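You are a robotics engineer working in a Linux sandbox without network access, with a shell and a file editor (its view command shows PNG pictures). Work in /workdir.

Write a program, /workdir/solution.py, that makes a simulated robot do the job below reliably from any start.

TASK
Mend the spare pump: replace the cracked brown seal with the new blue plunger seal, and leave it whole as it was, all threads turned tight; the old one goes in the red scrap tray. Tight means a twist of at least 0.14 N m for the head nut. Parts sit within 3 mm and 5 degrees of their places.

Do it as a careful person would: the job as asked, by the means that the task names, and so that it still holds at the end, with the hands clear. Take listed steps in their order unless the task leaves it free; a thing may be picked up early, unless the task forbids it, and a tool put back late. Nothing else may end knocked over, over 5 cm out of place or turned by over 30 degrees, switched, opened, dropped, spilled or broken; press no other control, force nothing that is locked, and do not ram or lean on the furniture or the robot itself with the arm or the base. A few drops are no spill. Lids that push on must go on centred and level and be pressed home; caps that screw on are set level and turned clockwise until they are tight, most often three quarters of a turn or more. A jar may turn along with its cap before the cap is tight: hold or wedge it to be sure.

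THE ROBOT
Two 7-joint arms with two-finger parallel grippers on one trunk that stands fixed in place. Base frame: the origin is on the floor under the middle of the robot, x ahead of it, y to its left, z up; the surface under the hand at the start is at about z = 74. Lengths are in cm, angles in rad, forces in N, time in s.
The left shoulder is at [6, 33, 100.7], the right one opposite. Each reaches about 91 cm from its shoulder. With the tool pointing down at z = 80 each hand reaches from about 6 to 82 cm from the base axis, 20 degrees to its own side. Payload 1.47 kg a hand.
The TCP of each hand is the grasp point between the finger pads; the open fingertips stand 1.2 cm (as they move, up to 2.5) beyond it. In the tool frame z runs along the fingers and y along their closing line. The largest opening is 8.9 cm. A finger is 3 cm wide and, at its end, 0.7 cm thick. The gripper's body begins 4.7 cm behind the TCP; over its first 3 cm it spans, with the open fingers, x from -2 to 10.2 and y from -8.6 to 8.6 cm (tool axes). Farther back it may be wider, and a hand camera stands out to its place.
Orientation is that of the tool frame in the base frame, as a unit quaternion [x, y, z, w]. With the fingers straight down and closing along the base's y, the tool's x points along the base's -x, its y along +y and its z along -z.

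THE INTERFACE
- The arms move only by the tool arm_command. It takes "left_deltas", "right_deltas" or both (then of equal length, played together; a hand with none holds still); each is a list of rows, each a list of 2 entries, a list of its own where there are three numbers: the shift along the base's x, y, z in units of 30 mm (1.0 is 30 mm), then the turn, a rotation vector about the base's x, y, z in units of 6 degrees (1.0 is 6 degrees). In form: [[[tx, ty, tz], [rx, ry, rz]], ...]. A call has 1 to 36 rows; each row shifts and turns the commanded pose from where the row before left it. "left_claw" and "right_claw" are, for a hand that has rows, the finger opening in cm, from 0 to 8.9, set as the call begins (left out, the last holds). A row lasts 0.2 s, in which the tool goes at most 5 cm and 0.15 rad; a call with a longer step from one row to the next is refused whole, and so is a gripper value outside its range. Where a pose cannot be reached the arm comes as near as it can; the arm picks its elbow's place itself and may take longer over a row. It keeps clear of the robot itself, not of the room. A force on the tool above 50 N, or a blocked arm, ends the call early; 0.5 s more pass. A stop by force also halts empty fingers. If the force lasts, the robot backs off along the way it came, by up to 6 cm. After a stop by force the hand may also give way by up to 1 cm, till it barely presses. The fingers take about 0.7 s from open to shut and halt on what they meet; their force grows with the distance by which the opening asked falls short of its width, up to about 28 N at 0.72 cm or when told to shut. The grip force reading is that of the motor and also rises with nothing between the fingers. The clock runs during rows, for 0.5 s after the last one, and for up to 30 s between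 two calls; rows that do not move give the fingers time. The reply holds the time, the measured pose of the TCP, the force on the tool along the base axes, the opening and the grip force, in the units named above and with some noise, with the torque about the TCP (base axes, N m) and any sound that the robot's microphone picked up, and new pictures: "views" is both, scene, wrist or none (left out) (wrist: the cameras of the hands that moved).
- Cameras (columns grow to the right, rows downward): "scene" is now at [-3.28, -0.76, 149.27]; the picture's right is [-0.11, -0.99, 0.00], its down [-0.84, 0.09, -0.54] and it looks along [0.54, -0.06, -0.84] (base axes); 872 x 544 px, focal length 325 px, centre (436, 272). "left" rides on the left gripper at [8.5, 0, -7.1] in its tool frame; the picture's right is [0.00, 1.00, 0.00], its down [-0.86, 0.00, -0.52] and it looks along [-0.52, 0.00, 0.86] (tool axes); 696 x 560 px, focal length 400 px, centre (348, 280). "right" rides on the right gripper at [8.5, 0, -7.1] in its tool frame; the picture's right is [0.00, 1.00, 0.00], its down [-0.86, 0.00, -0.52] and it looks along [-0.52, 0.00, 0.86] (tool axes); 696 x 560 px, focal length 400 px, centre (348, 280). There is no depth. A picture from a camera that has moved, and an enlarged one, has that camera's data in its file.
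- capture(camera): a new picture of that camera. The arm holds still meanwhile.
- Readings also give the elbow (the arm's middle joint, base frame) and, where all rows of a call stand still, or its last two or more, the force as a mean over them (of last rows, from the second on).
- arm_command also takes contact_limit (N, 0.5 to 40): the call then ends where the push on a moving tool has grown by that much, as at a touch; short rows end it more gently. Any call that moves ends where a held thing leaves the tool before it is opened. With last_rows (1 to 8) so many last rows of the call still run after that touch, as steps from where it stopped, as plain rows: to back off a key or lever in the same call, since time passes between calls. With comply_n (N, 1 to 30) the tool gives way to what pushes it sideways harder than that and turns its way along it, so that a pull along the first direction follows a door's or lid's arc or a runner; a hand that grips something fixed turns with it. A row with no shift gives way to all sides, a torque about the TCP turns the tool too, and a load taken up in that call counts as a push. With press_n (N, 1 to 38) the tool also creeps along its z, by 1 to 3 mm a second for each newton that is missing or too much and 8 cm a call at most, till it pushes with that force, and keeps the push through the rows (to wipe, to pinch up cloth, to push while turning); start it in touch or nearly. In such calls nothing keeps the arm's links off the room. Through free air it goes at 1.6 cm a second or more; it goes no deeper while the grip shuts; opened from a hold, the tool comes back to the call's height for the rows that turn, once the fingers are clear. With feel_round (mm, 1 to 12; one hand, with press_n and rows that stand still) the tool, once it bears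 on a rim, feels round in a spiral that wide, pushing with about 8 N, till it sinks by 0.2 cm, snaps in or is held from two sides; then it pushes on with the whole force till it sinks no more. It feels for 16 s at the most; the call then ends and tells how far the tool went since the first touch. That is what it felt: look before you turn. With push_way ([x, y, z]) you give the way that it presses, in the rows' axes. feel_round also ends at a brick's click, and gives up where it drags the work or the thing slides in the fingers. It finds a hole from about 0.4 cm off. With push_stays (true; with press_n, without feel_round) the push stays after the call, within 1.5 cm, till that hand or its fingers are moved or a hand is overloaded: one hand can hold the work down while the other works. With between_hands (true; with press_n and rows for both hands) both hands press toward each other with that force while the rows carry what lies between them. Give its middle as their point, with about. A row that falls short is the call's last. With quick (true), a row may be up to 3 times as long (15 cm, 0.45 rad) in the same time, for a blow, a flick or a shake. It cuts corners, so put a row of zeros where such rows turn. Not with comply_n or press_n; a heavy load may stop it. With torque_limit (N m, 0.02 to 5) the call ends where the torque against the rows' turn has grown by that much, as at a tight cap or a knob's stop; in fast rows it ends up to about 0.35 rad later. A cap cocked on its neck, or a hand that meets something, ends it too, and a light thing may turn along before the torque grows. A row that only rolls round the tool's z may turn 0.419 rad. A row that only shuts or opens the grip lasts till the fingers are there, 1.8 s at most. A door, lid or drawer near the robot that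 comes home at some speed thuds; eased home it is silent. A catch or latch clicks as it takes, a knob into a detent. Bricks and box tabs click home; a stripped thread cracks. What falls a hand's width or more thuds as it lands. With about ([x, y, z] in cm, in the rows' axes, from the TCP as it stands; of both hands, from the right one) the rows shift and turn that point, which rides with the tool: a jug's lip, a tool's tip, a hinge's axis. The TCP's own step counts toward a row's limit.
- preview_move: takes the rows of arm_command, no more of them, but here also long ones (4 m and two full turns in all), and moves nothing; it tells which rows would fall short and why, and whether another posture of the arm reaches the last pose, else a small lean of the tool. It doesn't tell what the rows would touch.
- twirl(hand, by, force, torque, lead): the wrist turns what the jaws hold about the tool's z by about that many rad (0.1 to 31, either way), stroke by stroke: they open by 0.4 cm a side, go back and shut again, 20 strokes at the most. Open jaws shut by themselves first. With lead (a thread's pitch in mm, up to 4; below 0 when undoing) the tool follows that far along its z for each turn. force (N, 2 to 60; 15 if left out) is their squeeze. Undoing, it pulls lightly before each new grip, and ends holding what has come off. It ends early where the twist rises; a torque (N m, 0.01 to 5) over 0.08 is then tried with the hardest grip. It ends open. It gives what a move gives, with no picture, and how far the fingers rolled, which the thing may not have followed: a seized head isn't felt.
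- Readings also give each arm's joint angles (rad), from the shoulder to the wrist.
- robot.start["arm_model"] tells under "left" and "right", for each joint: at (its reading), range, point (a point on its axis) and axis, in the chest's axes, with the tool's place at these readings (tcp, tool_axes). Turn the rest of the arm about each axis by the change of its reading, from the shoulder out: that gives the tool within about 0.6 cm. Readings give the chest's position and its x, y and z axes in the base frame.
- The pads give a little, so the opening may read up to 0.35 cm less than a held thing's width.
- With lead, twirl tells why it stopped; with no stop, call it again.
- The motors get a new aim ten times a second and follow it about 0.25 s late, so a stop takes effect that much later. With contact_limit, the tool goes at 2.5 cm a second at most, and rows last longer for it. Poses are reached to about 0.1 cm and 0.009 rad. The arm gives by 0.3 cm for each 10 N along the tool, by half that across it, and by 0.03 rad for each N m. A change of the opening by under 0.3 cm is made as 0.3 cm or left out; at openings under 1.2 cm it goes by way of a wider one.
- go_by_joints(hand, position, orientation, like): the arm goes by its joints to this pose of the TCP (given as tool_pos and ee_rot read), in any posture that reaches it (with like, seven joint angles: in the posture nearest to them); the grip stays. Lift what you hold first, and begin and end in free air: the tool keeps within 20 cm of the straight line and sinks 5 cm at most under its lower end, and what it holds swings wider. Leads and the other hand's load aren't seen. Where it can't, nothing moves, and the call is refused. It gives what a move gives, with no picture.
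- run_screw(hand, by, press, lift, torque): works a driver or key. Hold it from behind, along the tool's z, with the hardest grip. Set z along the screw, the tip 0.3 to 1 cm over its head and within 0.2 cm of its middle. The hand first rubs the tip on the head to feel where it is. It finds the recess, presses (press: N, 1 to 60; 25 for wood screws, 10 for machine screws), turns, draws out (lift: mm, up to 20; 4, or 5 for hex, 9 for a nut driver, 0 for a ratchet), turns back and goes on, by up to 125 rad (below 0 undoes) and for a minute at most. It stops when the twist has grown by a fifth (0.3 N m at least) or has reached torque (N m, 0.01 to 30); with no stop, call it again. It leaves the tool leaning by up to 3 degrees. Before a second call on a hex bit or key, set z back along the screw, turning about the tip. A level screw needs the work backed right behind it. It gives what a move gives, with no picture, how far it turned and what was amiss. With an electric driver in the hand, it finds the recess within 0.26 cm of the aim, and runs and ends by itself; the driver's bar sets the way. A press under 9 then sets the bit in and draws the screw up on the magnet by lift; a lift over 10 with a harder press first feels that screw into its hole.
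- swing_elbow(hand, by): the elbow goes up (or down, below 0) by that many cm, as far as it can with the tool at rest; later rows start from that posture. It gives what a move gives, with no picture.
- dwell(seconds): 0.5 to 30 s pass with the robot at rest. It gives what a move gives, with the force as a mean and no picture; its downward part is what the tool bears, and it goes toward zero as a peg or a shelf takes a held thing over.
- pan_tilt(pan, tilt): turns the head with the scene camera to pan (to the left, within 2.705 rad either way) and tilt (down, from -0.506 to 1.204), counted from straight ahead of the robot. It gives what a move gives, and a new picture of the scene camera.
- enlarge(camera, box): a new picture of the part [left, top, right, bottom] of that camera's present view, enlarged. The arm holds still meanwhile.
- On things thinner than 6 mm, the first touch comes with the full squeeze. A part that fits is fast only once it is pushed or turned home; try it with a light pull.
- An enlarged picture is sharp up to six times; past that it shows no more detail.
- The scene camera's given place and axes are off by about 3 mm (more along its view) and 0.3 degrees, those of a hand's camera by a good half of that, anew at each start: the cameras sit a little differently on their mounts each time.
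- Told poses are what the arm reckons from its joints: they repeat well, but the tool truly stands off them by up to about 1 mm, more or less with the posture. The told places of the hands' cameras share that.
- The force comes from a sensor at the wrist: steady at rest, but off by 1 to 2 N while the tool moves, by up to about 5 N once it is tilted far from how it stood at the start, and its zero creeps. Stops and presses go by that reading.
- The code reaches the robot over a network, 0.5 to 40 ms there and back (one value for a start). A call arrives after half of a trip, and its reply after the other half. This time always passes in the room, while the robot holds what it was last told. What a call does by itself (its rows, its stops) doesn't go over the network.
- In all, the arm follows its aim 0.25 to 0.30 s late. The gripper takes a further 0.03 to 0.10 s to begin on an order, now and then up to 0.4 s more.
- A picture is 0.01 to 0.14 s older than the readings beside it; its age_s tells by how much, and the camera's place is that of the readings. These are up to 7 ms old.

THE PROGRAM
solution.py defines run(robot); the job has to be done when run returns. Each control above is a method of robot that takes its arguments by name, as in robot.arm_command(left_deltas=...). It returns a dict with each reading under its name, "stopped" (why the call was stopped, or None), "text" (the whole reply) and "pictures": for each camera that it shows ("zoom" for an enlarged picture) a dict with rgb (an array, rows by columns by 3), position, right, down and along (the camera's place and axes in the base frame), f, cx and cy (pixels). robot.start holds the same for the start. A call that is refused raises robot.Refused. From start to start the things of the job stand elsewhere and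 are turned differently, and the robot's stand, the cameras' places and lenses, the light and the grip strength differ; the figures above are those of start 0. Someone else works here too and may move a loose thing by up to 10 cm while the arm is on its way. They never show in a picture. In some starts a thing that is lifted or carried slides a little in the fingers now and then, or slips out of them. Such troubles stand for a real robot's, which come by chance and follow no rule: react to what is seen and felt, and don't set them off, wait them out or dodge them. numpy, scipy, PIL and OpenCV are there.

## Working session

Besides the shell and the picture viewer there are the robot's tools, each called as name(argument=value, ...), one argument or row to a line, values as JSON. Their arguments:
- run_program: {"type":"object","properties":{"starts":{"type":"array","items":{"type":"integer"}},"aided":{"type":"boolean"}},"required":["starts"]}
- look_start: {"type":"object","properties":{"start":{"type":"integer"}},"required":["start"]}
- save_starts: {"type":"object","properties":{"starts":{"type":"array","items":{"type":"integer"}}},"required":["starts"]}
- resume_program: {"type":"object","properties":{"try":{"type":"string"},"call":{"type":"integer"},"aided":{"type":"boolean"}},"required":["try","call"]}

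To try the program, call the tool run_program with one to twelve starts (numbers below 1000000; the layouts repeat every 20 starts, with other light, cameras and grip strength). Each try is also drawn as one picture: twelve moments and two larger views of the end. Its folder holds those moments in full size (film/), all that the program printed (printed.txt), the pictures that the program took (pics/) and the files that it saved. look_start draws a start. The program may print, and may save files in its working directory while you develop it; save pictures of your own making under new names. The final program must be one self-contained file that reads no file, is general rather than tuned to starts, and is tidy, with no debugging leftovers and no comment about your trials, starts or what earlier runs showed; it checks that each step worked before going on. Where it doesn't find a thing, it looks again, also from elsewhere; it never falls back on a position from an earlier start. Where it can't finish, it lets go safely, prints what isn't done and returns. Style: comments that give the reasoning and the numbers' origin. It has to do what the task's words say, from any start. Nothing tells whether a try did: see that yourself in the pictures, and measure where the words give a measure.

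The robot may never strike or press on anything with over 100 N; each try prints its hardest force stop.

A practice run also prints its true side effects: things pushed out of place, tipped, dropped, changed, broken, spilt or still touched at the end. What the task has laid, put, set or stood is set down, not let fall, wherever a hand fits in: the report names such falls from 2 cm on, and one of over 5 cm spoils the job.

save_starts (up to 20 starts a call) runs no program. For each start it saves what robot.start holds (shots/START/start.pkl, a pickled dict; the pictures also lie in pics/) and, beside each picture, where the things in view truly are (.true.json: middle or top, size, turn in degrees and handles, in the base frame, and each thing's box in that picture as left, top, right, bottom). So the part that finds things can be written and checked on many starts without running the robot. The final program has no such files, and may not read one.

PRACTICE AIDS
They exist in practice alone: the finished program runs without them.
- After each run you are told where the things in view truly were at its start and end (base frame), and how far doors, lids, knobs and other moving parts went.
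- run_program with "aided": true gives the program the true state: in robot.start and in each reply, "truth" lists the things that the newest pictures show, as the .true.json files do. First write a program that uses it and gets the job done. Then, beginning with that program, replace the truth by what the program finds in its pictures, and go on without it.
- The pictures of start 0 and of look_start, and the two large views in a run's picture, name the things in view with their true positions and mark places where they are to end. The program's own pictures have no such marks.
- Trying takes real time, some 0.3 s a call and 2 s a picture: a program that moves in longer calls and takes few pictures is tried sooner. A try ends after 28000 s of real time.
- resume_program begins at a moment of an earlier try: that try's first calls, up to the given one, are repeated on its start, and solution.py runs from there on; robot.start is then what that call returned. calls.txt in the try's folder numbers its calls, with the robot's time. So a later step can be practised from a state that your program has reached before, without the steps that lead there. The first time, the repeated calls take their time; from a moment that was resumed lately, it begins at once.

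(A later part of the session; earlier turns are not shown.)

```bash
cd /workdir && cat src/p4_hand.py
```

```text
# --------------------------------------------------------------------------------- the hands

STILL = [[0, 0, 0], [0, 0, 0]]
WIDE = 8.9


def fingertips(opening):
    """How far the fingertips stand beyond the TCP; felt out against the table."""
    return np.interp(opening, (0, 1.3, 2.2, 3.2, 4.2, 6, WIDE), (2.43, 2.52, 2.52, 2.47, 2.39, 2.11, 1.21))


def finger_boxes(opening):
    """Each finger's tip and the link behind it, as opposite corners in the tool's frame."""
    tip, inner = fingertips(opening), opening / 2
    return [((-width, side * inner, tip - near), (width, side * (inner + thick), tip - far))
            for side in (1, -1) for width, thick, near, far in ((1.75, 0.75, 0, 2), (2, 2.8, 2, 4.2))]


def hand_points(opening):
    """Points all over the hand: fingers, knuckles, camera and wrist."""
    span = min(opening / 2 + 4.8, 8.6)
    boxes = finger_boxes(opening) + [((-2.1, -span, -8), (2.1, span, fingertips(opening) - 4.2)),
                                     ((2, -2.3, -12), (10.2, 2.3, -4.7))]
    return np.concatenate([box_points(*box) for box in boxes] + [ring(5.5, z) for z in range(-26, -7, 2)])


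class Hand:
    """One arm with its gripper and camera.

    Rows add to the commanded pose, which no reading shows, and each landing scatters about it by
    0.3 mm. So `aim` and `angles` keep that pose by adding up the rows, and only lean on the readings.
    """

    def __init__(self, robot, side):
        self.robot, self.side, self.sign = robot, side, 1 if side == 'left' else -1
        self.shoulder = np.array([6, 33 * self.sign, 100.7])
        self.home = np.array([25.0, 45 * self.sign, 110]), np.array([180.0 - 120 * self.sign, 0, 0])
        self.readings = dict(robot.start)
        self.aim, self.angles = self.tool.at, angles_of(self.tool.R, self._wrist_yaw())
        self.load = self.hold = None  # the held thing, and its pose in the tool's frame
        self.load_width = 0.0
        self.sight = None  # a view with the camera's pose in the tool's frame

    def _read(self, name):
        return np.array(self.readings[f'{self.side}_{name}'], float)

    @property
    def tool(self):
        return Pose(self._read('tool_pos'), Rotation.from_quat(self._read('ee_rot')).as_matrix())

    @property
    def held(self):
        return self.tool.carrying(self.hold)

    @property
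    def force(self):
        return self._read('contact_force')

    @property
    def opening(self):
        return float(self._read('opening'))

    def note_load(self, thing, hold):
        self.load, self.hold, self.load_width = thing, hold, self.opening

    def twist_about(self, tip):
        """The torque about the vertical through a point of the tool (N m)."""
        return (self._read('wrist_torque') - np.cross(self.tool.R @ tip / 100, self.force))[2]

    def facing(self, at):
        """The yaw that has the last joint in mid-range at a place; it turns 180 either way from there."""
        return 180 + heading(at - self.shoulder)

    def _wrist_yaw(self):
        return self.facing(self.tool.at) + self.sign * math.degrees(self._read('joint angles')[6])

    def _wrist(self, at, angles):
        """The wrist joint, from the shoulder. This length and those in `slack` are the arm model's."""
        return at - 24.7 * attitude(angles)[:, 2] - self.shoulder

    def slack(self, at, angles=ORIGIN):
        """How much farther the arm could stretch."""
        wrist = self._wrist(at, angles)
        return 64.8 - math.hypot(norm(wrist[:2]) - 7.6, wrist[2])

    def cramped(self, at, angles):
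        """Whether the wrist would come so near the shoulder or the chest that the arm folds up."""
        wrist = self._wrist(at, angles)
        return norm(wrist[:2]) < 24 or wrist[0] < 15

    def reaches(self, *places):
        return all(self.slack(at) > 0.7 for at in places)

    def _call(self, control, **arguments):
        try:
            reply = getattr(self.robot, control)(**arguments)
        except self.robot.Refused as refusal:
            raise Trouble(f'the {self.side} arm refused a move ({refusal})') from refusal
        self.readings.update(reply)
        return reply['stopped'] or ''

    def _reckon(self):
        """Take over a reading that is off by more than a landing's scatter, else a sixth of it."""
        miss, askew = self.tool.at - self.aim, angles_of(self.tool.R, self.angles[0]) - self.angles
        self.aim = self.aim + np.where(abs(miss) > 0.12, miss, miss / 6)
        self.angles = self.angles + np.where(abs(askew) > 0.8, askew, askew / 6)
        return norm(miss), norm(askew)

    def unwind(self):
        """Get into a plain posture, at home if possible: elbow up, every joint far from its ends."""
        at, angles = self.home
        # On that way the tool may swing wide and sink 5 cm, so it starts from well over the leaflet.
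        rows = [[[0, 0, 1], [0, 0, 0]]] * round((at[2] - self.tool.at[2]) / 3)
        if rows:
            self._call('arm_command', **{self.side + '_deltas': rows})
            self._reckon()
        inward = (180 - self.facing(at)) * self.sign
        like = np.radians([inward, 0, 0, 115, 0, 75, self.sign * (angles[0] - self.facing(at))])
        for _ in range(4):
            with contextlib.suppress(Trouble):
                self._call('go_by_joints', hand=self.side, position=at.tolist(), like=like.tolist(),
                           orientation=Rotation.from_matrix(attitude(angles)).as_quat().tolist())
                self.aim, self.angles = at, angles
                self._reckon()
                return
            # A wound-up shoulder has no such way. Stretching the arm out either turns it back, or
            # else opens a way once the elbow is out to the side.
            self.go(self.shoulder + [52, 0, 12], np.array([180.0, 0, 0]))
            if abs(self._read('joint angles')[0]) < math.pi / 2:
                return self.raise_elbow()
            self._call('swing_elbow', hand=self.side, by=-8)
        raise Trouble(f'the {self.side} arm does not unwind')

    def raise_elbow(self):
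        self._call('swing_elbow', hand=self.side, by=40)

    def _falls_short(self, rows):
        return 'fall short' in self.robot.preview_move(**{self.side + '_deltas': rows})['text']

    def follow(self, points, angles, pace=3.0, touch=None, tip=ORIGIN):
        """Lead the tool's point `tip` along a path, `pace` cm a row. True if it met `touch` N on the way."""
        track = np.vstack([np.append(self.aim + attitude(self.angles) @ tip, self.angles), np.hstack([points, angles])])
        shift, swing = (norm(np.diff(part, axis=0), axis=1) for part in (track[:, :3], track[:, 3:]))
        # A row may turn 8.6 degrees at most.
        effort = np.cumsum([0, *np.maximum((shift + np.radians(swing) * norm(tip)) / pace, swing / 7.5) + 1e-6])
        marks = np.linspace(0, effort[-1], math.ceil(effort[-1]) + 1)
        track = np.column_stack([np.interp(marks, effort, column) for column in track.T])
        poses = [Pose(row[:3] - attitude(row[3:]) @ tip, attitude(row[3:])) for row in track]
        rows = [[((b.at - a.at) / 3).tolist(), (Rotation.from_matrix(b.R @ a.R.T).as_rotvec(degrees=True) / 6).tolist()]
                for a, b in zip(poses, poses[1:])]
        for first in range(0, len(rows), 34):  # a call takes 36
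            part = rows[first:first + 34]
            # An arm that falls short leaves its line without a stop, so ask first.
            if (shift.sum() > 1.5 or swing.sum() > 4) and self._falls_short(part):
                self.raise_elbow()
                if self._falls_short(part):
                    raise Stuck(f'the {self.side} hand cannot get there')
            options = {'contact_limit': touch} if touch else {}
            wait = [] if touch else [STILL] * 2  # the arm follows its aim 0.3 s late
            stopped = self._call('arm_command', **{self.side + '_deltas': part + wait}, **options)
            last, tool = first + len(part), self.tool
            if stopped:
                last = min(range(first, last + 1),
                           key=lambda k: norm(poses[k].at - tool.at) + norm(poses[k].R - tool.R))
            self.aim, self.angles = poses[last].at, track[last, 3:]
            miss, askew = self._reckon()
            if self.load and ('left the tool' in stopped or self.opening < self.load_width - self.load.give):
                raise Dropped(f'{self.load.name} slipped out of the fingers')
            if stopped and touch:
                return True
            if stopped:
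                raise Trouble(f'the {self.side} hand was held up: {stopped}')
            if miss > 0.8 or askew > 4:
                raise Stuck(f'the {self.side} hand fell short')
        return False

    def go(self, at, angles=None, **options):
        return self.follow([at], [self.angles if angles is None else angles], **options)

    def shift(self, step, **options):
        return self.go(self.aim + step, **options)

    def swivel(self, angle, tip):
        """Turn about the vertical through a point of the tool."""
        self.go(self.aim + attitude(self.angles) @ tip, self.angles + [angle, 0, 0], tip=tip)

    def claw(self, opening):
        self._call('arm_command', **{self.side + '_deltas': [STILL], self.side + '_claw': float(opening)})

    def rest(self):
        self._call('dwell', seconds=0.5)

    def twirl(self, **options):
        """Spin a nut with the fingers; returns why it stopped."""
        stopped = self._call('twirl', hand=self.side, force=20, **options)
        self.angles = np.array([angles_of(self.tool.R, self._wrist_yaw())[0], *self.angles[1:]])
        self._reckon()
        return stopped

    def calibrate(self):
        """Find how the camera sits on its mount, from where it sees the wide-open fingers.

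        Its told place is off by 2 mm or so, more than the parts' fits allow. Needs bare table below.
        """
        self.rest()
        picture = self.robot.capture(camera=self.side)['pictures'][self.side]
        view, tool = View(picture), self.tool
        eye, axes = view.camera.at, view.camera.R
        guesses = [Pose(tool.at + depth * axes[:, 2], tool.R) for depth in np.arange(-0.6, 0.61, 0.15)]
        rough = scan(view, FINGER_SHAPE, guesses, 0.6, axes)
        seen = fit(view, FINGER_SHAPE, rough, (0.5, 0.5, 0.5, 0.17, 0.17, 0.17), axes, eye)  # its told axes are good
        self.sight = View(picture, cast_of(picture), seen.relative(view.camera))
        return seen.match > 0.4

    def look(self, points=None):
        """A view from the hand's camera, with empty fingers blanked out; enlarged on `points`, if given."""
        self.rest()
        tool = self.tool
        if points is None:
            picture = self.robot.capture(camera=self.side)['pictures'][self.side]
        else:
            box = box_around(self.sight, tool.local(points))
            picture = self.robot.enlarge(camera=self.side, box=box)['pictures']['zoom']
        view = View(picture, self.sight.white, tool.carrying(self.sight.camera))
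        if self.load is None:
            for box in finger_boxes(self.opening):
                view.hide(tool.place(box_points(*box, spacing=9)))
        return view


def box_around(view, points):
    """A part of the picture, of its own shape, that holds the points; a third of its width at least."""
    size, pixels = np.array(view.rgb.shape[1::-1]), view.project(points)
    half = size / 2 * np.clip(((np.ptp(pixels, axis=0) + 60) / size).max(), 1 / 3, 1)
    middle = np.clip((pixels.min(0) + pixels.max(0)) / 2, half, size - half)
    return np.concatenate([middle - half, middle + half]).round().astype(int).tolist()
```

```bash
cd /workdir && cat src/p5_bench.py
```

```text
# ------------------------------------------------------------- finding, taking and setting down

HOVER = 6.5      # over a grip; the fingertips then clear every loose thing, wherever it has been moved
LEAN_BACK = -65  # any farther, and the gripper's body would meet the table
LEAN_OVER = 55   # the same the other way, where the camera comes first


class Bench:
    """The things on the table, and the handling that is the same for all of them."""

    def __init__(self, robot):
        self.robot, self.hands = robot, [Hand(robot, 'left'), Hand(robot, 'right')]
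        self.stack, self.nuts = new_stack(), [new_nut(), new_nut()]
        self.pump, self.tray, self.leaflet = new_pump(self.stack), new_tray(), new_leaflet()
        self.wrench, self.stand = new_wrench(), new_stand()
        self.old_seal = new_seal('the brown seal', is_brown)
        self.new_seal = new_seal('the blue seal', is_blue)
        # The new seal is soft: 2 mm under its width holds it with some 2 N and leaves it nearly round.
        self.new_seal.squeeze, self.new_seal.held_shape = 1.95, seal_shape((1.03, 0.91, 1))
        # 7 mm under the case's width gives the full grip, yet cannot close on the narrower head alone.
        self.stack.squeeze = 3.5
        self.things = [self.pump, self.stack, *self.nuts, self.old_seal, self.new_seal,
                       self.tray, self.wrench, self.stand, self.leaflet]
        self.white = None
        self.snags = []  # TCP poses at which the fingers met something unforeseen

    def room(self, without=None):
        left_out = [without] + [hand.load for hand in self.hands]
        return Room([thing for thing in self.things if thing not in left_out])

    def hand_for(self, *places):
        """The left hand if it reaches them all, as the pump's open end is on its side; else the right."""
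        for hand in self.hands:
            if hand.reaches(*places):
                return hand
        raise Trouble('neither hand reaches')

    # ----- getting about

    def headroom(self, hand, at, angles, body):
        """The point, raised till hand and load pass over all that is within 2 cm of them."""
        points = body @ attitude(angles).T + at
        # A load goes low, where a slip does least harm; but a small one over the tray's rim.
        least = TABLE + (1.5 if hand.load is self.stack else 3.2)
        return at + UP * max(0, (np.maximum(self.room().floor(points, 2) + 1.5, least) - points[:, 2]).max())

    def route(self, hand, at):
        """41 points on the way to a place. A load goes round by the front rather than along over the
        pump, where a fallen part would be hard to get back."""
        pump, corners = self.pump.pose, [hand.aim, at]
        if hand.load and hand.load is not self.stack:
            ends = pump.local(corners)
            over = np.mean(Room([self.pump]).floor(np.linspace(*corners, 41)) > TABLE) * norm((at - hand.aim)[:2])
            if over > 15 and ends[:, 1].max() < 6.5:
                corners[1:1] = pump.place([[x, min(y, -13), z] for x, y, z in ends])
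        marks = np.cumsum([0, *norm(np.diff(corners, axis=0)[:, :2], axis=1) + 1e-3])
        stations = np.linspace(0, marks[-1], 41)
        return np.column_stack([np.interp(stations, marks, column) for column in np.transpose(corners)])

    def travel(self, hand, at, angles, opening=None, stay_clear=False):
        """Go to a pose over whatever is in the way, with the other hand at home."""
        for other in self.hands:
            if other is not hand:
                self.retire(other)
        if opening is not None and abs(hand.opening - opening) > 0.3:
            hand.claw(opening)
        try:
            self.glide(hand, at, angles)
        except Stuck:  # the posture drifts from move to move, till a joint is at its end
            hand.unwind()
            self.glide(hand, at, angles)
        if hand.aim[2] > at[2] + 0.13 and not stay_clear:
            hand.go(at, pace=2)

    def glide(self, hand, at, angles):
        body = hand_points(hand.opening)
        path, turns = self.route(hand, at), np.linspace(hand.angles, angles, 41)
        if hand.load:
            body = np.vstack([body, hand.hold.place(hand.load.corners)])
            path[1:-1, 2] = TABLE
        heights = np.array([self.headroom(hand, *station, body)[2] for station in zip(path, turns)])
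        # One hump at most, with slopes, so that the lagging arm doesn't cut its corners by much.
        heights = np.minimum(np.maximum.accumulate(heights), np.maximum.accumulate(heights[::-1])[::-1])
        way = np.cumsum([0, *norm(np.diff(path[:, :2], axis=0), axis=1) + 0.15 * norm(turns[1] - turns[0])])
        path[:, 2] = (heights - (4 if hand.load else 1.5) * abs(way - way[:, None])).max(1)
        if path[0, 2] > hand.aim[2] + 0.3:
            hand.go(path[0])
        hand.follow(path, turns)

    def retire(self, hand):
        if norm(hand.aim - hand.home[0]) > 1:
            self.travel(hand, *hand.home)

    # ----- finding

    def scene(self, pan=0.0):
        picture = self.robot.pan_tilt(pan=pan, tilt=0.95)['pictures']['scene']
        if self.white is None:
            self.white = cast_of(picture)
        return View(picture, self.white)

    def survey(self):
        """Find everything before anything is taken apart, and check the hands' cameras."""
        for hand in self.hands:
            hand.unwind()
        ahead, pump = np.array([50, 0, TABLE]), self.pump
        for pan in (0.0, 0.35, -0.35):
            view = self.scene(pan)
            pump.pose = pump.pose or search(view, pump, self.room(), ahead, 50)
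            if pump.pose is None:
                continue
            self.stack.pose = pump.pose.carrying(Pose(UP * DECK))
            behind = [pump.pose.carrying(Pose([x, 22, 0], turn(yaw))) for x in (-9, 9) for yaw in range(-30, 31, 3)]
            self.leaflet.pose = self.leaflet.pose or scan(view, self.leaflet.shape, behind, 14)
            for thing in (self.wrench, self.tray, self.new_seal):
                thing.pose = thing.pose or search(view, thing, self.room(), ahead, 50)
            if self.wrench.pose and self.tray.pose:
                break
        else:
            raise Trouble('the pump, the wrench and the tray are not all in sight')
        self.stand.pose = self.wrench.pose
        for hand, beyond in zip(self.hands[::-1], (40, -20)):
            self.calibrate(hand, beyond)
        if self.new_seal.pose is None:
            self.hunt(self.new_seal)
        self.new_seal.lost = False

    def calibrate(self, hand, beyond):
        """Over the bare table beyond the pump's end, looking outward; if need be, turned a little."""
        for aside in (0, 35, -35):
            angles = np.array([180 - (90 + aside) * hand.sign, 0, 0])
            self.travel(hand, self.pump.pose.place([beyond, -8, 14]), angles, WIDE, stay_clear=True)
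            if hand.calibrate():
                return
        raise Trouble(f'the {hand.side} camera does not show its fingers')

    def see(self, view, thing, within=0):
        """Whether a view shows the thing where it was, or `within` so far of there; notes its pose if so."""
        near = thing.pose.place(thing.skin.mean(0)) if thing.pose else self.pump.pose.at
        pose = None
        if thing in self.nuts:
            for twin in self.nuts:
                if twin is not thing and not twin.lost:
                    view.hide(twin.pose.place(twin.corners))
        if thing.pose:
            foot = np.append(near[:2], self.room(thing).floor(near)[0] if thing.small else TABLE)
            pose = settle(view, thing, thing.postures(foot), 1.3)
        if within and pose is None:
            pose = search(view, thing, self.room(thing), near, within)
        if pose is None:
            return False
        if thing is self.stack and abs(wrap(pose.yaw - thing.pose.yaw)) > 90:
            pose.R = turn(180) @ pose.R  # its ends look alike, but are to go back as they were
        thing.pose = pose
        return True

    def peer(self, spot, height=20, yaw=None):
        """A hand's view of a spot on the table from above, or from as near there as it gets."""
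        at = np.append(spot[:2], TABLE + height)
        hand = max(self.hands, key=lambda h: (h.load is not None, min(h.slack(at), 1), -norm(h.aim - at)))
        while hand.slack(at + UP * 4) < 1:
            at[:2] += (hand.shoulder - at)[:2] / norm((hand.shoulder - at)[:2])
        aside = 0 if yaw is None else np.clip(wrap(yaw - hand.facing(at)), -145, 145)
        with contextlib.suppress(Stuck):
            angles = np.array([hand.facing(at) + aside, 0, 0])
            self.travel(hand, at, angles, None if hand.load else WIDE, stay_clear=True)
        return hand.look()

    def confirm(self, thing):
        """Whether it shows the same from a side where nothing hides it, looking into its bore."""
        room, first = self.room(thing), thing.middle
        x, y, _ = self.pump.pose.local(first)
        if not (-50 < x < 58 and -28 < y < 25):  # the table's edges
            return False
        for _ in range(2):
            axis = thing.pose.R[:, 2]
            way = max(ring(1, 0, sides=12), key=lambda way: abs(way @ axis) + 0.1 * abs(way[1])
                      - 2 * room.hides(first - UP * 0.5, first - 14 * way + UP * 21))
            if not self.see(self.peer(first - 6 * way, 14, heading(way)), thing) or norm(thing.middle - first) > 1.5:
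                break
            if abs(axis @ thing.pose.R[:, 2]) > 0.9:
                return True
        return False

    def views_about(self, centre):
        """Ever farther views in search of something that was last at `centre`."""
        yield self.peer(centre)
        for hand in self.hands:
            if hand.load is None:
                self.retire(hand)
        whole = self.scene()
        box = box_around(whole, centre + 15 * ring(1, 0, sides=8))
        yield View(self.robot.enlarge(camera='scene', box=box)['pictures']['zoom'], self.white)
        yield whole
        # The pump hides the strip behind it from the head.
        behind = self.pump.pose.place([[x, 6, 0] for x in (0, 18, -18, 36)])
        for spot in [*sorted(behind, key=lambda spot: norm(spot - centre)), *(centre + ring(13, 0, sides=4))]:
            yield self.peer(spot)

    def hunt(self, thing):
        last, centre = thing.pose, thing.middle if thing.pose else self.pump.pose.at
        for view in self.views_about(np.append(centre[:2], TABLE)):
            for _ in range(3):
                if not self.see(view, thing, 60):
                    break
                view.hide(thing.pose.place(thing.corners))
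                if not thing.small or self.confirm(thing):
                    thing.lost = False
                    return
                thing.pose = last
        raise Trouble(f'{thing.name} is nowhere to be seen')

    # ----- taking

    def best_grip(self, thing, hands):
        """The hand, the grip, and the TCP and angles for it that have the most room; None if none has any."""
        room, level = self.room(thing), thing.pose.place(thing.corners)[:, 2].min()
        options = []
        for hand, grip in itertools.product(hands, thing.grips()):
            facing = hand.facing(grip.point)
            yaw = facing + wrap(grip.yaw - facing)
            if abs(yaw - facing) < 145:
                turning = abs(yaw - hand.angles[0]) / 600 + abs(yaw - facing) / 900
                options.append((grip.cost + turning + hands.index(hand), hand, grip, np.array([yaw, grip.lean, 0])))
        best, merit = None, -math.inf
        for cost, hand, grip, angles in sorted(options, key=lambda option: option[0]):
            if 1.5 - cost < merit:
                break
            R, tip = attitude(angles), fingertips(grip.width)
            # The lowest corner of the pads goes 7.5 mm under the point, but stays 2.3 mm off the floor.
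            rise = grip.point[2] - max(level + 0.23, grip.point[2] - 0.75)
            depth = (rise - (1.5 - grip.edge * np.sign(grip.lean)) * abs(R[2, 0])) / -R[2, 2]
            at = grip.point - R @ [grip.edge, 0, tip - depth]
            if depth < (0.15 if thing.lying else 0.6 - thing.size[2] / 2) or hand.slack(at + UP * HOVER, angles) < 0.7:
                continue
            gap = room.gap(hand_points(grip.width + grip.spare) @ R.T + at, level)
            cost += 2 * sum(norm(snag.at - at) < 1 and abs(snag.R[:, 1] @ R[:, 1]) > 0.97 for snag in self.snags)
            if gap > 0.15 and min(gap, 1.5) - cost > merit:
                best, merit = (hand, grip, at, angles), min(gap, 1.5) - cost
        return best

    def grasp(self, hand, thing, at, angles, grip=None):
        """Come straight down from above the thing, and shut on it."""
        hand.go(np.append(at[:2], hand.aim[2]), angles)
        if hand.go(at, pace=0.5, touch=5) and hand.aim[2] > at[2] + 0.3:
            self.snags.append(Pose(at, attitude(angles)))
            raise Trouble(f'the fingers met something on the way to {thing.name}')
        self.shut_on(hand, thing, *(grip[:2] if grip else (thing.middle, thing.size[1])))

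    def shut_on(self, hand, thing, point, width):
        before = hand.opening
        # A small part on its side may turn between the jaws, so they shut fully and any width will do.
        squeeze, least = (0, 0.4) if thing.small and thing.lying else (thing.squeeze, width - thing.give)
        hand.claw(squeeze)
        if not least < hand.opening < width + 0.35:
            hand.claw(before)
            raise Trouble(f'the fingers did not shut on {thing.name}')
        hold, point = hand.tool.relative(thing.pose), thing.pose.local(point)
        if not thing.small:  # the pads have turned its flat sides to lie against them
            side = hold.R[:, abs(hold.R[1]).argmax()]
            hold.R = Rotation.from_rotvec(np.cross(side * np.sign(side[1]), [0, 1, 0])).as_matrix() @ hold.R
        hold.at[1] -= hold.place(point)[1]  # and the jaws have centred it
        hand.note_load(thing, hold)

    def lift(self, hand, height, limit=20):
        """Raise the load straight up. A light grip reads the same with nothing in it, so that is looked at."""
        thing = hand.load
        if hand.shift(UP * height, pace=0.5, touch=limit):
            raise Trouble(f'{thing.name} has caught on something')
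        if thing is self.new_seal and not thing.lying and not thing.has_colour(hand.look(), hand.held):
            raise Dropped(f'{thing.name} is not in the fingers')

    def pick(self, thing, hands):
        """Take a loose thing from wherever it now lies; returns the hand that has it."""
        for _ in range(6):
            if thing.lost:
                self.hunt(thing)
            plan = self.best_grip(thing, hands)
            if plan is None:
                thing.lost = True
                self.hunt(self.tray)  # it is loose, and may no longer be in the way
                raise Trouble(f'there is no room to take {thing.name}')
            hand, grip, at, angles = plan
            self.travel(hand, at + UP * HOVER, angles, grip.width + grip.spare, stay_clear=True)
            view = hand.look()
            thing.lost = not self.see(view, thing)
            if thing.lost:
                continue
            if norm(self.tray.middle - thing.middle) < 15:  # it may have been moved, too
                self.see(view, self.tray)
            taker, grip, at, angles = self.best_grip(thing, hands) or [None] * 4
            if taker is hand and norm((at - hand.aim)[:2]) < 1.3 and norm(angles - hand.angles) < 35:
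                if abs(hand.opening - grip.width - grip.spare) > 0.3:
                    hand.claw(grip.width + grip.spare)
                self.grasp(hand, thing, at, angles, grip)
                self.lift(hand, 1.5)
                return hand, grip
        raise Trouble(f'{thing.name} could not be taken')

    def take(self, thing, *places):
        """Take a thing upright and squarely, in a hand that reaches the places.

        Where the first grip cannot be such a one, the thing is set down in the open and taken again.
        """
        able = [hand for hand in self.hands if hand.reaches(*places)]
        for _ in range(4):
            hand, grip = self.pick(thing, able + [hand for hand in self.hands if hand not in able])
            if hand in able and grip.cost == 0 and not thing.lying:
                return hand
            self.park(hand, hand if hand in able else self.hand_for(*places))
        raise Trouble(f'{thing.name} could not be taken squarely')

    # ----- setting down

    def resting_place(self, hand, spot, angles):
        """The TCP at which the load touches down on a spot."""
        held = Pose(ORIGIN, attitude(angles)).carrying(hand.hold)
        return spot - np.append(held.place(hand.load.centre)[:2], held.place(hand.load.corners)[:, 2].min())

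    def set_down(self, hand, spot, angles):
        thing, at = hand.load, self.resting_place(hand, spot, angles)
        self.travel(hand, at + UP * 1.8, angles)
        hand.go(at - UP * 0.6, pace=0.15, touch=6 if thing is self.stack else 3)
        self.release(hand, hand.held)
        hand.shift(-HOVER * attitude(angles)[:, 2])

    def release(self, hand, pose):
        thing, hand.load = hand.load, None
        thing.pose, thing.lost = pose, False
        hand.claw(max(hand.opening, thing.size[1] * thing.small) + 1.6)

    def standing_lean(self, hand):
        """The lean that stands the load up, or levels it if it has swivelled; None if the grip allows none."""
        lean = LEAN_BACK if hand.load.small else np.clip(angles_of(hand.hold.R.T, 0)[1], LEAN_BACK, LEAN_OVER)
        leant = Pose(ORIGIN, attitude([0, lean, 0]))
        held = leant.carrying(hand.hold)
        fingers, foot = leant.place(hand_points(hand.opening))[:, 2].min(), held.place(hand.load.corners)[:, 2].min()
        return lean if hand.load.would_stand(held) and fingers > foot - 0.45 else None

    def open_spots(self, thing, near):
        """Places on the table with room about them, nearest first. Its front edge is 28 cm from the pump."""
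        room, pump = self.room(), self.pump.pose
        spots = np.array([[x, y, 0] for x in range(-36, 49, 3) for y in range(-21, 1, 3)])
        if thing is not self.stack:  # the strip off the pump's open end is kept for that
            spots = spots[(spots[:, 1] < -7) | (spots[:, 0] > 0)]
        spots = [spot for spot in pump.place(spots) if room.gap(spot[None], TABLE) > 5.5]
        if thing is self.wrench:  # the leaning hand that takes it again needs this much beside anything tall
            spots = [spot for spot in spots if room.gap(spot[None], TABLE + 5) > 14]
        outward = 0.5 if thing is self.stack else 0
        return sorted(spots, key=lambda spot: norm((spot - near)[:2]) + outward * pump.local(spot)[0])

    def park(self, hand, taker=None):
        """Set the load down on the nearest open spot in the taker's reach; upright, if the grip allows."""
        thing, room, lean = hand.load, self.room(), self.standing_lean(hand)
        body = np.vstack([hand_points(hand.opening + 1.8), hand.hold.place(thing.corners)])
        for spot in self.open_spots(thing, hand.aim):
            if not (taker or hand).reaches(spot + UP * 10):
                continue
            facing = hand.facing(spot)
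            if hand.held.tilt < 45:
                handy = np.clip(hand.angles[0], facing - 90, facing + 90)
            elif lean is None:  # it stays lying: across the arm, where the better grip is easy
                handy = facing + wrap(hand.angles[0] - heading(hand.held.R[:, 2]) + 90, 180)
            else:
                handy = facing
            for yaw in handy + np.array([0, 20, -20, 40, -40, 60, -60]):
                angles = np.array([yaw, hand.angles[1] if lean is None else lean, 0])
                at = self.resting_place(hand, spot, angles)
                R = attitude(angles)
                handles = hand.slack(at + UP * HOVER, angles) > 1 and not hand.cramped(at - HOVER * R[:, 2], angles)
                if handles and room.gap(body @ R.T + at, TABLE) > 2.5:
                    return self.set_down(hand, spot, angles)
        raise Trouble(f'there is no room to set {thing.name} down')
```

```bash
cd /workdir && sed -n 1,270p src/p6_job.py
```

```text
# ----------------------------------------------------------------------------------- the job

FINGER_TIGHT = 0.1  # N m; the fingers slip on a nut from 0.13 N m on, short of what is asked
TIGHT = 0.33        # N m; the 0.14 that is asked, with room for the reading's scatter of 0.05
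HANDLE_DEPTH = 1.0  # the wrench's handle goes this far beyond the TCP, to clear the gripper's body


class Job(Bench):
    """The repair, step by step. Each step begins by looking, so that it can be tried again."""

    def __init__(self, robot):
        super().__init__(robot)
        self.studs = self.plunger = None  # the nuts' seats, and the old seal's x on the pump

    def on_pump(self, x, height=0.0, yaw=0.0):
        return self.pump.pose.carrying(Pose([x, 0, DECK + height], turn(yaw)))

    def slanted(self, hand):
        """Angles for work on the pump: the camera 30 degrees off its axis, so that no stud is in the way."""
        return np.array([180 + wrap(self.pump.pose.yaw + 90 - 120 * hand.sign), 0, 0])

    @property
    def fitter(self):
        return self.hand_for(*[self.on_pump(x, 12).at for x in STUDS])

    # ----- looking at the pump

    def stack_on_pump(self, seated=False):
        """The stack's pose if it is on the studs, else None."""
        hand, seat = self.fitter, self.on_pump(0)
        self.travel(hand, seat.at + UP * 12, self.slanted(hand) + [30 * hand.sign, 0, 0], WIDE)
        view = hand.look()
        heights = [0] if seated else np.arange(0, 2.1, 0.3)  # a seal that is not home holds it up
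        guesses = [self.on_pump(0, height, yaw) for height in heights for yaw in (-2, -1, 0, 1, 2)]
        rough = scan(view, self.stack.shape, guesses, 1.5 if seated else 0.1)
        pose = fit(view, self.stack.shape, rough, LEVEL_PLAY if seated else (0.04, 0.04, 0.3, 1, 1, 0.3))
        return pose if pose.match > 0.35 and self.stack.has_colour(view, pose) else None

    def nut_on(self, k, seated=False):
        """The pose of the nut on a stud, else None.

        One picture cannot tell height from distance, so either the stud's place is taken as known,
        or else that the nut is seated.
        """
        hand, seat = self.fitter, self.studs[k]
        self.travel(hand, seat.at + UP * 6, self.slanted(hand), 3)
        view, shape = hand.look(seat.place(ring(1.5, 1))), self.nuts[k].shape
        rises = [0] if seated else np.arange(0, 1.4, 0.1)
        guesses = [Pose(seat.at + UP * rise, turn(yaw)) for rise in rises for yaw in range(0, 60, 10)]
        rough = scan(view, shape, guesses, 0.4 if seated else 0.06)
        pose = fit(view, shape, rough, LEVEL_PLAY if seated else (0.03, 0.03, 0.3, 0.01, 0.01, 8))
        return pose if pose.match > 0.45 else None

    def plunger_view(self, hand, x):
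        seat = self.on_pump(x)
        self.travel(hand, seat.at + UP * 9, self.slanted(hand), None if hand.load else 4.2)
        return hand.look(seat.place(ring(2, 1)))

    def seal_on(self, view, seal, x):
        """The pose of that seal if it is down on the plunger at x, else None."""
        pose = scan(view, seal.shape, [self.on_pump(x)], 0.25)
        if pose.match > 0.3 and seal.has_colour(view, pose):
            return fit(view, seal.shape, pose, LEVEL_PLAY)
        return None

    def measure_pump(self):
        pose = self.stack_on_pump(seated=True)
        if pose is None:
            raise Trouble('the pump head is not to be seen from above')
        self.pump.pose = Pose(np.append(pose.at[:2], TABLE), turn(pose.yaw))
        self.stack.pose = self.on_pump(0)
        self.studs = [self.on_pump(x, HEAD_TOP) for x in STUDS]
        for k in (1, 0):
            pose = self.nut_on(k, seated=True)
            if pose is None:
                raise Trouble('a head nut is not to be seen')
            self.studs[k].at[:2] = pose.at[:2]
            self.nuts[k].pose, self.nuts[k].lost = pose, False

    # ----- fitting a held thing

    def check_hold(self, hand):
        """Look whether the load has slid in the fingers. Till it has, its pose as taken is the more exact."""
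        thing, view = hand.load, hand.look()
        tool, held = hand.tool, hand.held
        if thing.small:
            square = Pose(held.at, tool.R @ attitude(ORIGIN) @ turn(thing.period / 2))
            pose = scan(view, thing.held_shape, [square], 1, tool.R)
            if pose.match < 0.25 or norm(pose.at - held.at) > 0.28 or not thing.has_colour(view, pose):
                raise Trouble(f'{thing.name} has slid in the fingers')
            return
        # Between flat pads a thing can only slide along them and turn about the closing line.
        guesses = [tool.carrying(Pose(ORIGIN, turn(0, pitch))).carrying(hand.hold) for pitch in np.arange(-12, 12.1, 1)]
        rough = scan(view, thing.shape, guesses, 1.2, tool.R[:, [0, 2, 1]])
        pose = fit(view, thing.shape, rough, (0.15, 0.02, 0.15, 0.1, 1.5, 0.1), tool.R, tool.at)
        if pose.match < 0.3:
            raise Trouble(f'{thing.name} is not to be made out in the fingers')
        if norm(pose.place(thing.corners) - held.place(thing.corners), axis=1).max() > 0.3:
            hand.hold = tool.relative(pose)

    def over(self, hand, goal, height, near_yaw=None):
        """The TCP and the angles that have the load `height` over its goal."""
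        pose = Pose(goal.at + UP * height, goal.R).carrying(hand.hold.relative(Pose(ORIGIN)))
        return pose.at, angles_of(pose.R, hand.angles[0] if near_yaw is None else near_yaw)

    def line_up(self, hand, goal, height, near_yaw):
        self.travel(hand, *self.over(hand, goal, height, near_yaw))
        self.check_hold(hand)

    def line_up_small(self, hand, at, height):
        """The same for a nut or seal, whose turn is free; returns the goal."""
        angles = self.slanted(hand)
        goal = Pose(at, attitude(angles) @ hand.hold.R)
        self.line_up(hand, goal, height, angles[0])
        return goal

    def height_over(self, hand, goal):
        return hand.held.at[2] - goal.at[2]

    def ease_down(self, hand, goal, rim, play):
        """Lower the load to its goal, into a fit that begins `rim` above that and leaves `play` all round.

        Where it stands on the rim, it is raised and tried a little aside, in a sunflower's pattern
        that leaves no gap as wide as the play. Where it rubs farther in, the hand leans on it and
        gives way to the push from the side.
        """
        offsets = [turn(137.5 * k) @ [0.7 * play * math.sqrt(k), 0, 0] for k in range(1, 61)]
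        hand.go(*self.over(hand, goal, rim + 0.8), pace=0.5, touch=4)
        hand.rest()
        free, rubs = hand.force, 0
        while offsets and rubs < 6:
            hand.shift(-UP * (self.height_over(hand, goal) + 0.25), pace=0.15, touch=4)
            height = self.height_over(hand, goal)
            # What stays just short of its goal is there, and has slid down in the fingers.
            if height < 0.27 or (rubs >= 3 and height < min(1, rim - 0.3)):
                return
            if height > rim + 0.4:
                hand.shift(UP * 1.5, pace=0.5)
                raise Trouble(f'{hand.load.name} touches down too early; it may have slid in the fingers')
            if height < rim - 0.3:
                rubs += 1
                hand.shift(-UP * 0.2)
                # The arm gives 0.015 cm for each N from the side.
                hand.shift(np.append(np.clip(0.03 * (hand.force - free)[:2], -0.1, 0.1), 0.2))
            else:
                hand.shift(UP * 0.5, pace=0.5)
                hand.go(*self.over(hand, Pose(goal.at + offsets.pop(0), goal.R), self.height_over(hand, goal)))
        raise Trouble(f'{hand.load.name} does not go down into its place')

    # ----- taking it apart

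    def remove_nut(self, k):
        hand, nut = self.fitter, self.nuts[k]
        pose = self.nut_on(k)
        if pose is None:
            nut.lost = True
            return self.park(self.take(nut, self.studs[k].at + UP * HOVER))
        self.close_over(hand, nut, pose)
        for _ in range(6):
            stopped = hand.twirl(by=-31, lead=-PITCH)
            if 'come off' in stopped:
                break
            if 'nothing' in stopped:
                raise Trouble('the fingers lost the nut')
        else:
            raise Trouble('the nut does not come off')
        hand.note_load(nut, Pose([0, 0, fingertips(1.3) + 0.25], attitude(ORIGIN) @ turn(30)))
        hand.shift(UP * 2.2, pace=0.5)
        hand.raise_elbow()
        self.park(hand)

    def close_over(self, hand, nut, pose):
        """Bring the open fingers down beside the flats of a nut on its stud."""
        nut.pose = pose
        angles = hand.angles + [wrap(pose.yaw + 30 - hand.angles[0], 60), 0, 0]
        hand.go(np.append(pose.at[:2], hand.aim[2]), angles)
        at = pose.at + UP * (fingertips(1.3) + 0.23)
        if hand.go(at, pace=0.5, touch=5) and hand.aim[2] > at[2] + 0.3:
            raise Trouble('the fingers met something on the way to a nut')

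    def remove_stack(self):
        hand, stack = self.fitter, self.stack
        pose = self.stack_on_pump()
        if pose is None:
            return self.hunt(stack)
        stack.pose = pose
        hand.claw(6.5)
        angles = np.array([hand.angles[0] + wrap(pose.yaw - hand.angles[0], 180), 0, 0])
        self.grasp(hand, stack, pose.at + UP * (fingertips(4.2) + 0.7), angles)
        # It weighs 10 N; much more than that means that it has caught on the studs.
        self.lift(hand, STUD_TOP + 1.8, 25)
        self.park(hand)

    def find_old_seal(self):
        for x in PLUNGERS[::-1]:
            self.old_seal.pose = self.seal_on(self.plunger_view(self.fitter, x), self.old_seal, x)
            if self.old_seal.pose:
                self.plunger = x
                return
        raise Trouble('neither plunger shows a brown seal')

    def pull_off(self, hand, seal, pose):
        """From the place where `plunger_view` leaves the hand."""
        seal.pose = pose
        self.grasp(hand, seal, pose.at + UP * (fingertips(2.15) + 0.23), hand.angles)
        self.lift(hand, PLUNGER_TOP + 1)

    def scrap_old_seal(self):
        seal, tray, over = self.old_seal, self.tray, self.on_pump(self.plunger, 11).at
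        hand = next((hand for hand in self.hands if hand.reaches(over, tray.middle + UP * 11)), self.fitter)
        on_pump = norm((seal.middle - over)[:2]) < 3
        pose = on_pump and self.seal_on(self.plunger_view(hand, self.plunger), seal, self.plunger)
        if pose:
            self.pull_off(hand, seal, pose)
        else:
            hand = self.take(seal, tray.middle + UP * 11)
        for _ in range(5):
            above = tray.middle + UP * 11
            if not hand.reaches(above):
                self.park(hand, self.hand_for(above))
                hand = self.take(seal, above)
            angles = np.array([np.clip(hand.angles[0], hand.facing(above) - 90, hand.facing(above) + 90), 0, 0])
            self.travel(hand, above - UP * 3, angles, stay_clear=True)
            if not self.see(hand.look(), tray, 25):
                self.hunt(tray)
            elif norm((tray.middle - hand.aim)[:2]) < 3:
                break
        self.set_down(hand, tray.pose.at + UP * TRAY_FLOOR, hand.angles)
        view = hand.look()
        seen = self.see(view, tray) and self.see(view, seal, 9)
        if not seen or (abs(tray.pose.local(seal.middle)[:2]) > tray.size[:2] / 2 - 0.5).any():
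            raise Trouble('the brown seal is not in the tray')

    # ----- putting it together

    def fit_new_seal(self):
        hand, seal, seat = self.fitter, self.new_seal, self.on_pump(self.plunger)
        if norm((seal.middle - seat.at)[:2]) > 1:
            hand = self.take(seal, seat.at + UP * 11)
            self.slip_over_plunger(hand, seat)
        view = self.plunger_view(hand, self.plunger)
        pose = self.seal_on(view, seal, self.plunger)
        if pose is None:
            cocked = Pose(seat.at + UP * (PLUNGER_TOP - 0.7))
            if not seal.has_colour(view, cocked):
                self.hunt(seal)
                raise Trouble('the blue seal has fallen off its plunger')
            # Pressed down askew it would only wedge, so it comes off again, in a firmer grip.
            light, seal.squeeze = seal.squeeze, 1.8
            try:
                self.pull_off(hand, seal, cocked)
            finally:
                seal.squeeze = light
            raise Trouble('the blue seal has caught on the end of its plunger')
        # Press it home with a fingertip on each side of the plunger, and feel how high it stands.
        hand.go(pose.at + UP * (PLUNGER_TOP + 0.5 + fingertips(1.5)), pace=1)
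        hand.claw(1.5)
        hand.go(pose.at + UP * (0.7 + fingertips(1.5)), pace=0.15, touch=8)
        proud = hand.tool.at[2] - fingertips(1.5) - seat.at[2] - seal.size[2]
        hand.shift(UP * 3, pace=1)
        if proud > 0.25:
            raise Trouble('the blue seal is not home on its plunger')
        seal.pose = pose

    def slip_over_plunger(self, hand, seat):
        """The bore leaves 0.4 mm all round, so the plunger is measured just as the seal was."""
        view = self.plunger_view(hand, self.plunger)
        plunger = fit(view, PLUNGER_SHAPE, scan(view, PLUNGER_SHAPE, [seat], 0.3), LEVEL_PLAY)
        if plunger.match < 0.35:
            raise Trouble('the bare plunger is not to be seen')
```

```bash
cd /workdir && sed -n 271,520p src/p6_job.py
```

```text
        goal = self.line_up_small(hand, plunger.at, PLUNGER_TOP + 1.6)
        hand.go(*self.over(hand, goal, PLUNGER_TOP + 0.3), pace=0.4)
        # The squeezed bore drags with up to 5 N, and the light grip may slide down the seal. Once it
        # is over the plunger's end that does no harm: let go, it springs round and is loose.
        with contextlib.suppress(Dropped):
            hand.go(*self.over(hand, goal, 0.05), pace=0.15, touch=11)
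        self.release(hand, seat)

    def replace_stack(self):
        stack, seat = self.stack, self.on_pump(0)
        if norm((stack.middle - seat.at)[:2]) < 3:
            pose = self.stack_on_pump()
            if pose and pose.at[2] - seat.at[2] < 0.15:
                return
            self.remove_stack()
        hand = self.take(stack, *[self.on_pump(x, 12).at for x in STUDS])
        self.line_up(hand, seat, STUD_TOP + 1.6, hand.facing(seat.at))
        self.ease_down(hand, seat, STUD_TOP, 0.08)
        self.release(hand, seat)
        hand.shift(UP * HOVER)
        pose = self.stack_on_pump()
        if pose is None or norm(pose.at - seat.at) > 0.2:
            raise Trouble('the head is not down on its seat')

    def replace_nut(self, k):
        hand, nut, seat = self.fitter, self.nuts[k], self.studs[k]
        pose = norm((nut.middle - seat.at)[:2]) < 1.5 and self.nut_on(k)
        if pose:
            self.close_over(hand, nut, pose)
        else:
            hand = self.take(nut, *[self.on_pump(x, 12).at for x in STUDS])
            rim = STUD_TOP - HEAD_TOP - THREAD
            self.ease_down(hand, self.line_up_small(hand, seat.at + UP * THREAD, rim + 1.6), rim, 0.07)
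            hand.load, nut.pose = None, seat
        # A rub can pass for the seat, so each stop is tried once more, and a little harder.
        for _ in range(5):
            if (hand.twirl(by=31, lead=PITCH, torque=FINGER_TIGHT)
                    and hand.twirl(by=7, lead=PITCH, torque=1.5 * FINGER_TIGHT)):
                break
        hand.claw(3)
        hand.shift(UP * 3.5, pace=1)
        hand.raise_elbow()
        pose = self.nut_on(k)
        if pose is None or pose.at[2] - seat.at[2] > 0.3:
            raise Trouble('a head nut has not run down')
        nut.pose, nut.lost = Pose(seat.at, pose.R), False

    # ----- the wrench

    def find_wrench(self, hand):
        """Measure the stand and the wrench in it, which may lean by a degree or two; False if it is empty."""
        stand, wrench, handle = self.stand, self.wrench, self.wrench.shape[:1]
        self.travel(hand, stand.pose.at + UP * 19, np.array([180 + wrap(stand.pose.yaw + 90, 180), 0, 0]), WIDE)
        view = hand.look()
        guesses = [stand.pose.carrying(Pose(UP * STAND_FLOOR, turn(yaw))) for yaw in range(-30, 31, 3)]
        seen = fit(view, handle, scan(view, handle, guesses, 2), LEVEL_PLAY)
        there = seen.match > 0.4 and wrench.has_colour(view, seen)
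        if there:
            view.hide(seen.place(handle[0].corners * [1.05, 1.3, 1]))  # or its edge passes for the stand's
        pose = settle(view, stand, [stand.pose.carrying(Pose(ORIGIN, turn(yaw))) for yaw in (-3, 0, 3)], 2)
        if pose is None:
            raise Trouble('the wrench stand is not to be seen')
        stand.pose, foot = pose, pose.at + UP * STAND_FLOOR
        if there:
            wrench.pose = Pose(foot, Rotation.from_rotvec(np.cross(UP, seen.at - foot) / HANDLE).as_matrix() @ seen.R)
        return there

    def recover_wrench(self, hand):
        """After a fall, find the wrench and stand it on its socket where that hand can take it."""
        for _ in range(4):
            self.hunt(self.wrench)
            if not self.wrench.lying:
                return
            self.park(self.pick(self.wrench, self.hands[::-1])[0], hand)
        raise Trouble('the fallen wrench could not be stood up')

    def take_wrench(self, hand):
        """By the handle, with the hand leaning 40 degrees: upright it would not reach the far nut."""
        wrench = self.wrench
        if not self.find_wrench(hand):
            self.recover_wrench(hand)
        handy = hand.facing(wrench.pose.at) - 55
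        angles = np.array([handy + wrap(wrench.pose.yaw - handy, 180), 40, 0])
        along = attitude(angles)[:, 2]
        handle = wrench.pose.place(UP * HANDLE)
        # The jaws set it upright across the closing line, so they go over its foot.
        across = attitude(angles)[:, 1]
        handle -= across * ((handle - wrench.pose.at) @ across)
        self.travel(hand, handle - 6 * along, angles, 4)
        if hand.go(handle - HANDLE_DEPTH * along, pace=0.5, touch=5):
            raise Trouble('the fingers met something on the way to the wrench')
        self.shut_on(hand, wrench, wrench.pose.place(UP * HANDLE), 1.6)
        self.lift(hand, STAND_TOP + 1)

    def measure_wrench(self, hand, view):
        """Between the pads the wrench can sag and swivel; a side force of 3 N swivels it.

        The camera sees the handle end on. That end is found first, then the swivel about it that
        puts the socket where the picture has it. A slide toward the camera hardly shows, so after
        more than a small sag the wrench has to be taken afresh.
        """
        shape, held, grip = self.wrench.shape, hand.held, UP * HANDLE
        end = grip + [3.7 * np.sign(held.local(view.camera.at)[0]), 0, 0]
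        upward, across = held.R[:, [2, 1]] * [1, 0.1], held.R[:, [1, 1]] / 2
        rough = scan(view, shape[:1], [held.pitched(angle, grip) for angle in range(-6, 7, 3)], 1.5, upward)
        rough = scan(view, shape[2:], [rough.pitched(angle, end) for angle in np.arange(-10, 10, 0.2)], 0.2, across)
        pose = fit(view, shape, rough, (0.03, 0.05, 0.3, 0.3, 2, 0.3), rough.R, rough.place(grip))
        if pose.match < 0.4:
            raise Trouble('the wrench is not to be made out in the fingers')
        hand.hold = hand.tool.relative(pose)
        if norm(hand.hold.place(grip) - [0, 0, HANDLE_DEPTH]) > 0.6:
            raise Trouble('the wrench has slid in the fingers')

    def dock(self, hand, target, yaw, period, depth, rim):
        """Lower the socket over a nut or into the stand, in a turn that fits and leaves room to tighten."""
        def goal(at, yaw):
            ahead = hand.held.yaw - hand.angles[0]
            # Leaning so, the wrist turns freely between yaws of 20 and 100.
            return Pose(at + UP * depth, turn(ahead + 70 + wrap(yaw - ahead - 70, period)))

        # From a little aside and back, this hand's camera sees the target past the socket.
        rough = goal(target.pose.at, yaw)
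        aside = attitude([self.over(hand, rough, 0, 70)[1][0], 0, 0]) @ [1.5, 2.5, 0]
        self.travel(hand, *self.over(hand, Pose(rough.at + aside, rough.R), rim + 2, 70))
        view = hand.look()
        self.measure_wrench(hand, view)
        guesses = [target.pose.carrying(Pose(ORIGIN, turn(step))) for step in range(-12, 13, 3)]
        pose = fit(view, target.shape, scan(view, target.shape, guesses, 0.6), LEVEL_PLAY)
        if pose.match < 0.45:
            raise Trouble(f'{target.name} is not to be seen from the wrench')
        exact = goal(pose.at, yaw + wrap(pose.yaw - target.pose.yaw, 60))
        hand.go(*self.over(hand, exact, rim + 1.7))
        self.ease_down(hand, exact, rim, 0.05)

    def tighten(self, k):
        hand, nut = self.hands[1], self.nuts[k]
        if hand.load is None:
            self.take_wrench(hand)
        for _ in range(3):
            self.dock(hand, nut, nut.pose.yaw, 60, 0, nut.size[2])
            hand.shift(UP * 0.15)
            tip = hand.hold.at
            free, twist = hand.twist_about(tip), 0
            while twist < TIGHT and hand.angles[0] > 22:
                hand.swivel(-4, tip)
                twist = hand.twist_about(tip) - free
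            nut.pose = Pose(nut.pose.at, turn(hand.held.yaw + 4))
            hand.swivel(4, tip)  # within the socket's play, to free it
            self.lift(hand, nut.size[2] + 1.7)
            if twist >= TIGHT:
                return
        raise Trouble('the nut does not get tight')

    def return_wrench(self):
        hand = self.hands[1]
        if hand.load is None:
            if self.find_wrench(hand):
                return
            self.take_wrench(hand)
        self.dock(hand, self.stand, self.stand.pose.yaw, 180, STAND_FLOOR, STAND_TOP - STAND_FLOOR)
        self.release(hand, hand.held)
        hand.shift(-5 * attitude(hand.angles)[:, 2], pace=1)
        if not self.find_wrench(hand):
            raise Trouble('the wrench is not back in its stand')

    # ----- all of it

    def regroup(self, trouble):
        """After a mishap: note where a dropped thing fell, and get the hands empty and free of the work."""
        for hand in self.hands:
            thing = hand.load
            if isinstance(trouble, Stuck):
                hand.unwind()
            if thing and isinstance(trouble, Dropped):
                fallen, hand.load, thing.lost = hand.held, None, True
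                thing.pose = Pose(np.append(fallen.at[:2], self.room(thing).floor(fallen.at)[0]), turn(fallen.yaw))
            elif thing:
                self.park(hand)
            elif norm(hand.aim - hand.home[0]) > 1:
                hand.claw(max(hand.opening, 3))
                hand.shift(UP * 3, pace=1)

    def insist(self, step, *arguments):
        for _ in range(7):
            try:
                return step(*arguments)
            except Trouble as first:
                trouble = first
            for _ in range(3):
                try:
                    self.regroup(trouble)
                    break
                except Trouble as further:
                    trouble = further
        raise trouble

    def leave(self):
        """Set down whatever is still held, if need be right where it is, and take the hands away."""
        for hand in self.hands:
            with contextlib.suppress(Trouble, self.robot.Refused):
                if hand.load:
                    self.park(hand)
            with contextlib.suppress(Trouble, self.robot.Refused):
                if hand.load:
                    hand.shift(UP * (TABLE - hand.held.at[2]), pace=0.3, touch=5)
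                    self.release(hand, hand.held)
                self.retire(hand)

    def steps(self):
        return [('finding the things', self.survey),
                ('measuring the pump', self.measure_pump),
                ('undoing the first nut', self.remove_nut, 0),
                ('undoing the second nut', self.remove_nut, 1),
                ('lifting the head off', self.remove_stack),
                ('finding the brown seal', self.find_old_seal),
                ('scrapping the brown seal', self.scrap_old_seal),
                ('fitting the blue seal', self.fit_new_seal),
                ('putting the head back', self.replace_stack),
                ('running the first nut down', self.replace_nut, 1),
                ('running the second nut down', self.replace_nut, 0),
                ('tightening the first nut', self.tighten, 1),
                ('tightening the second nut', self.tighten, 0),
                ('putting the wrench back', self.return_wrench)]


def run(robot):
    job = Job(robot)
    steps = job.steps()
    try:
        while steps:
            job.insist(*steps[0][1:])
            steps.pop(0)
        print('The pump is mended.')
    except (Trouble, robot.Refused) as trouble:
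        print(f'Stopped, as {trouble}. Not done: ' + ', '.join(step[0] for step in steps) + '.')
    job.leave()
```

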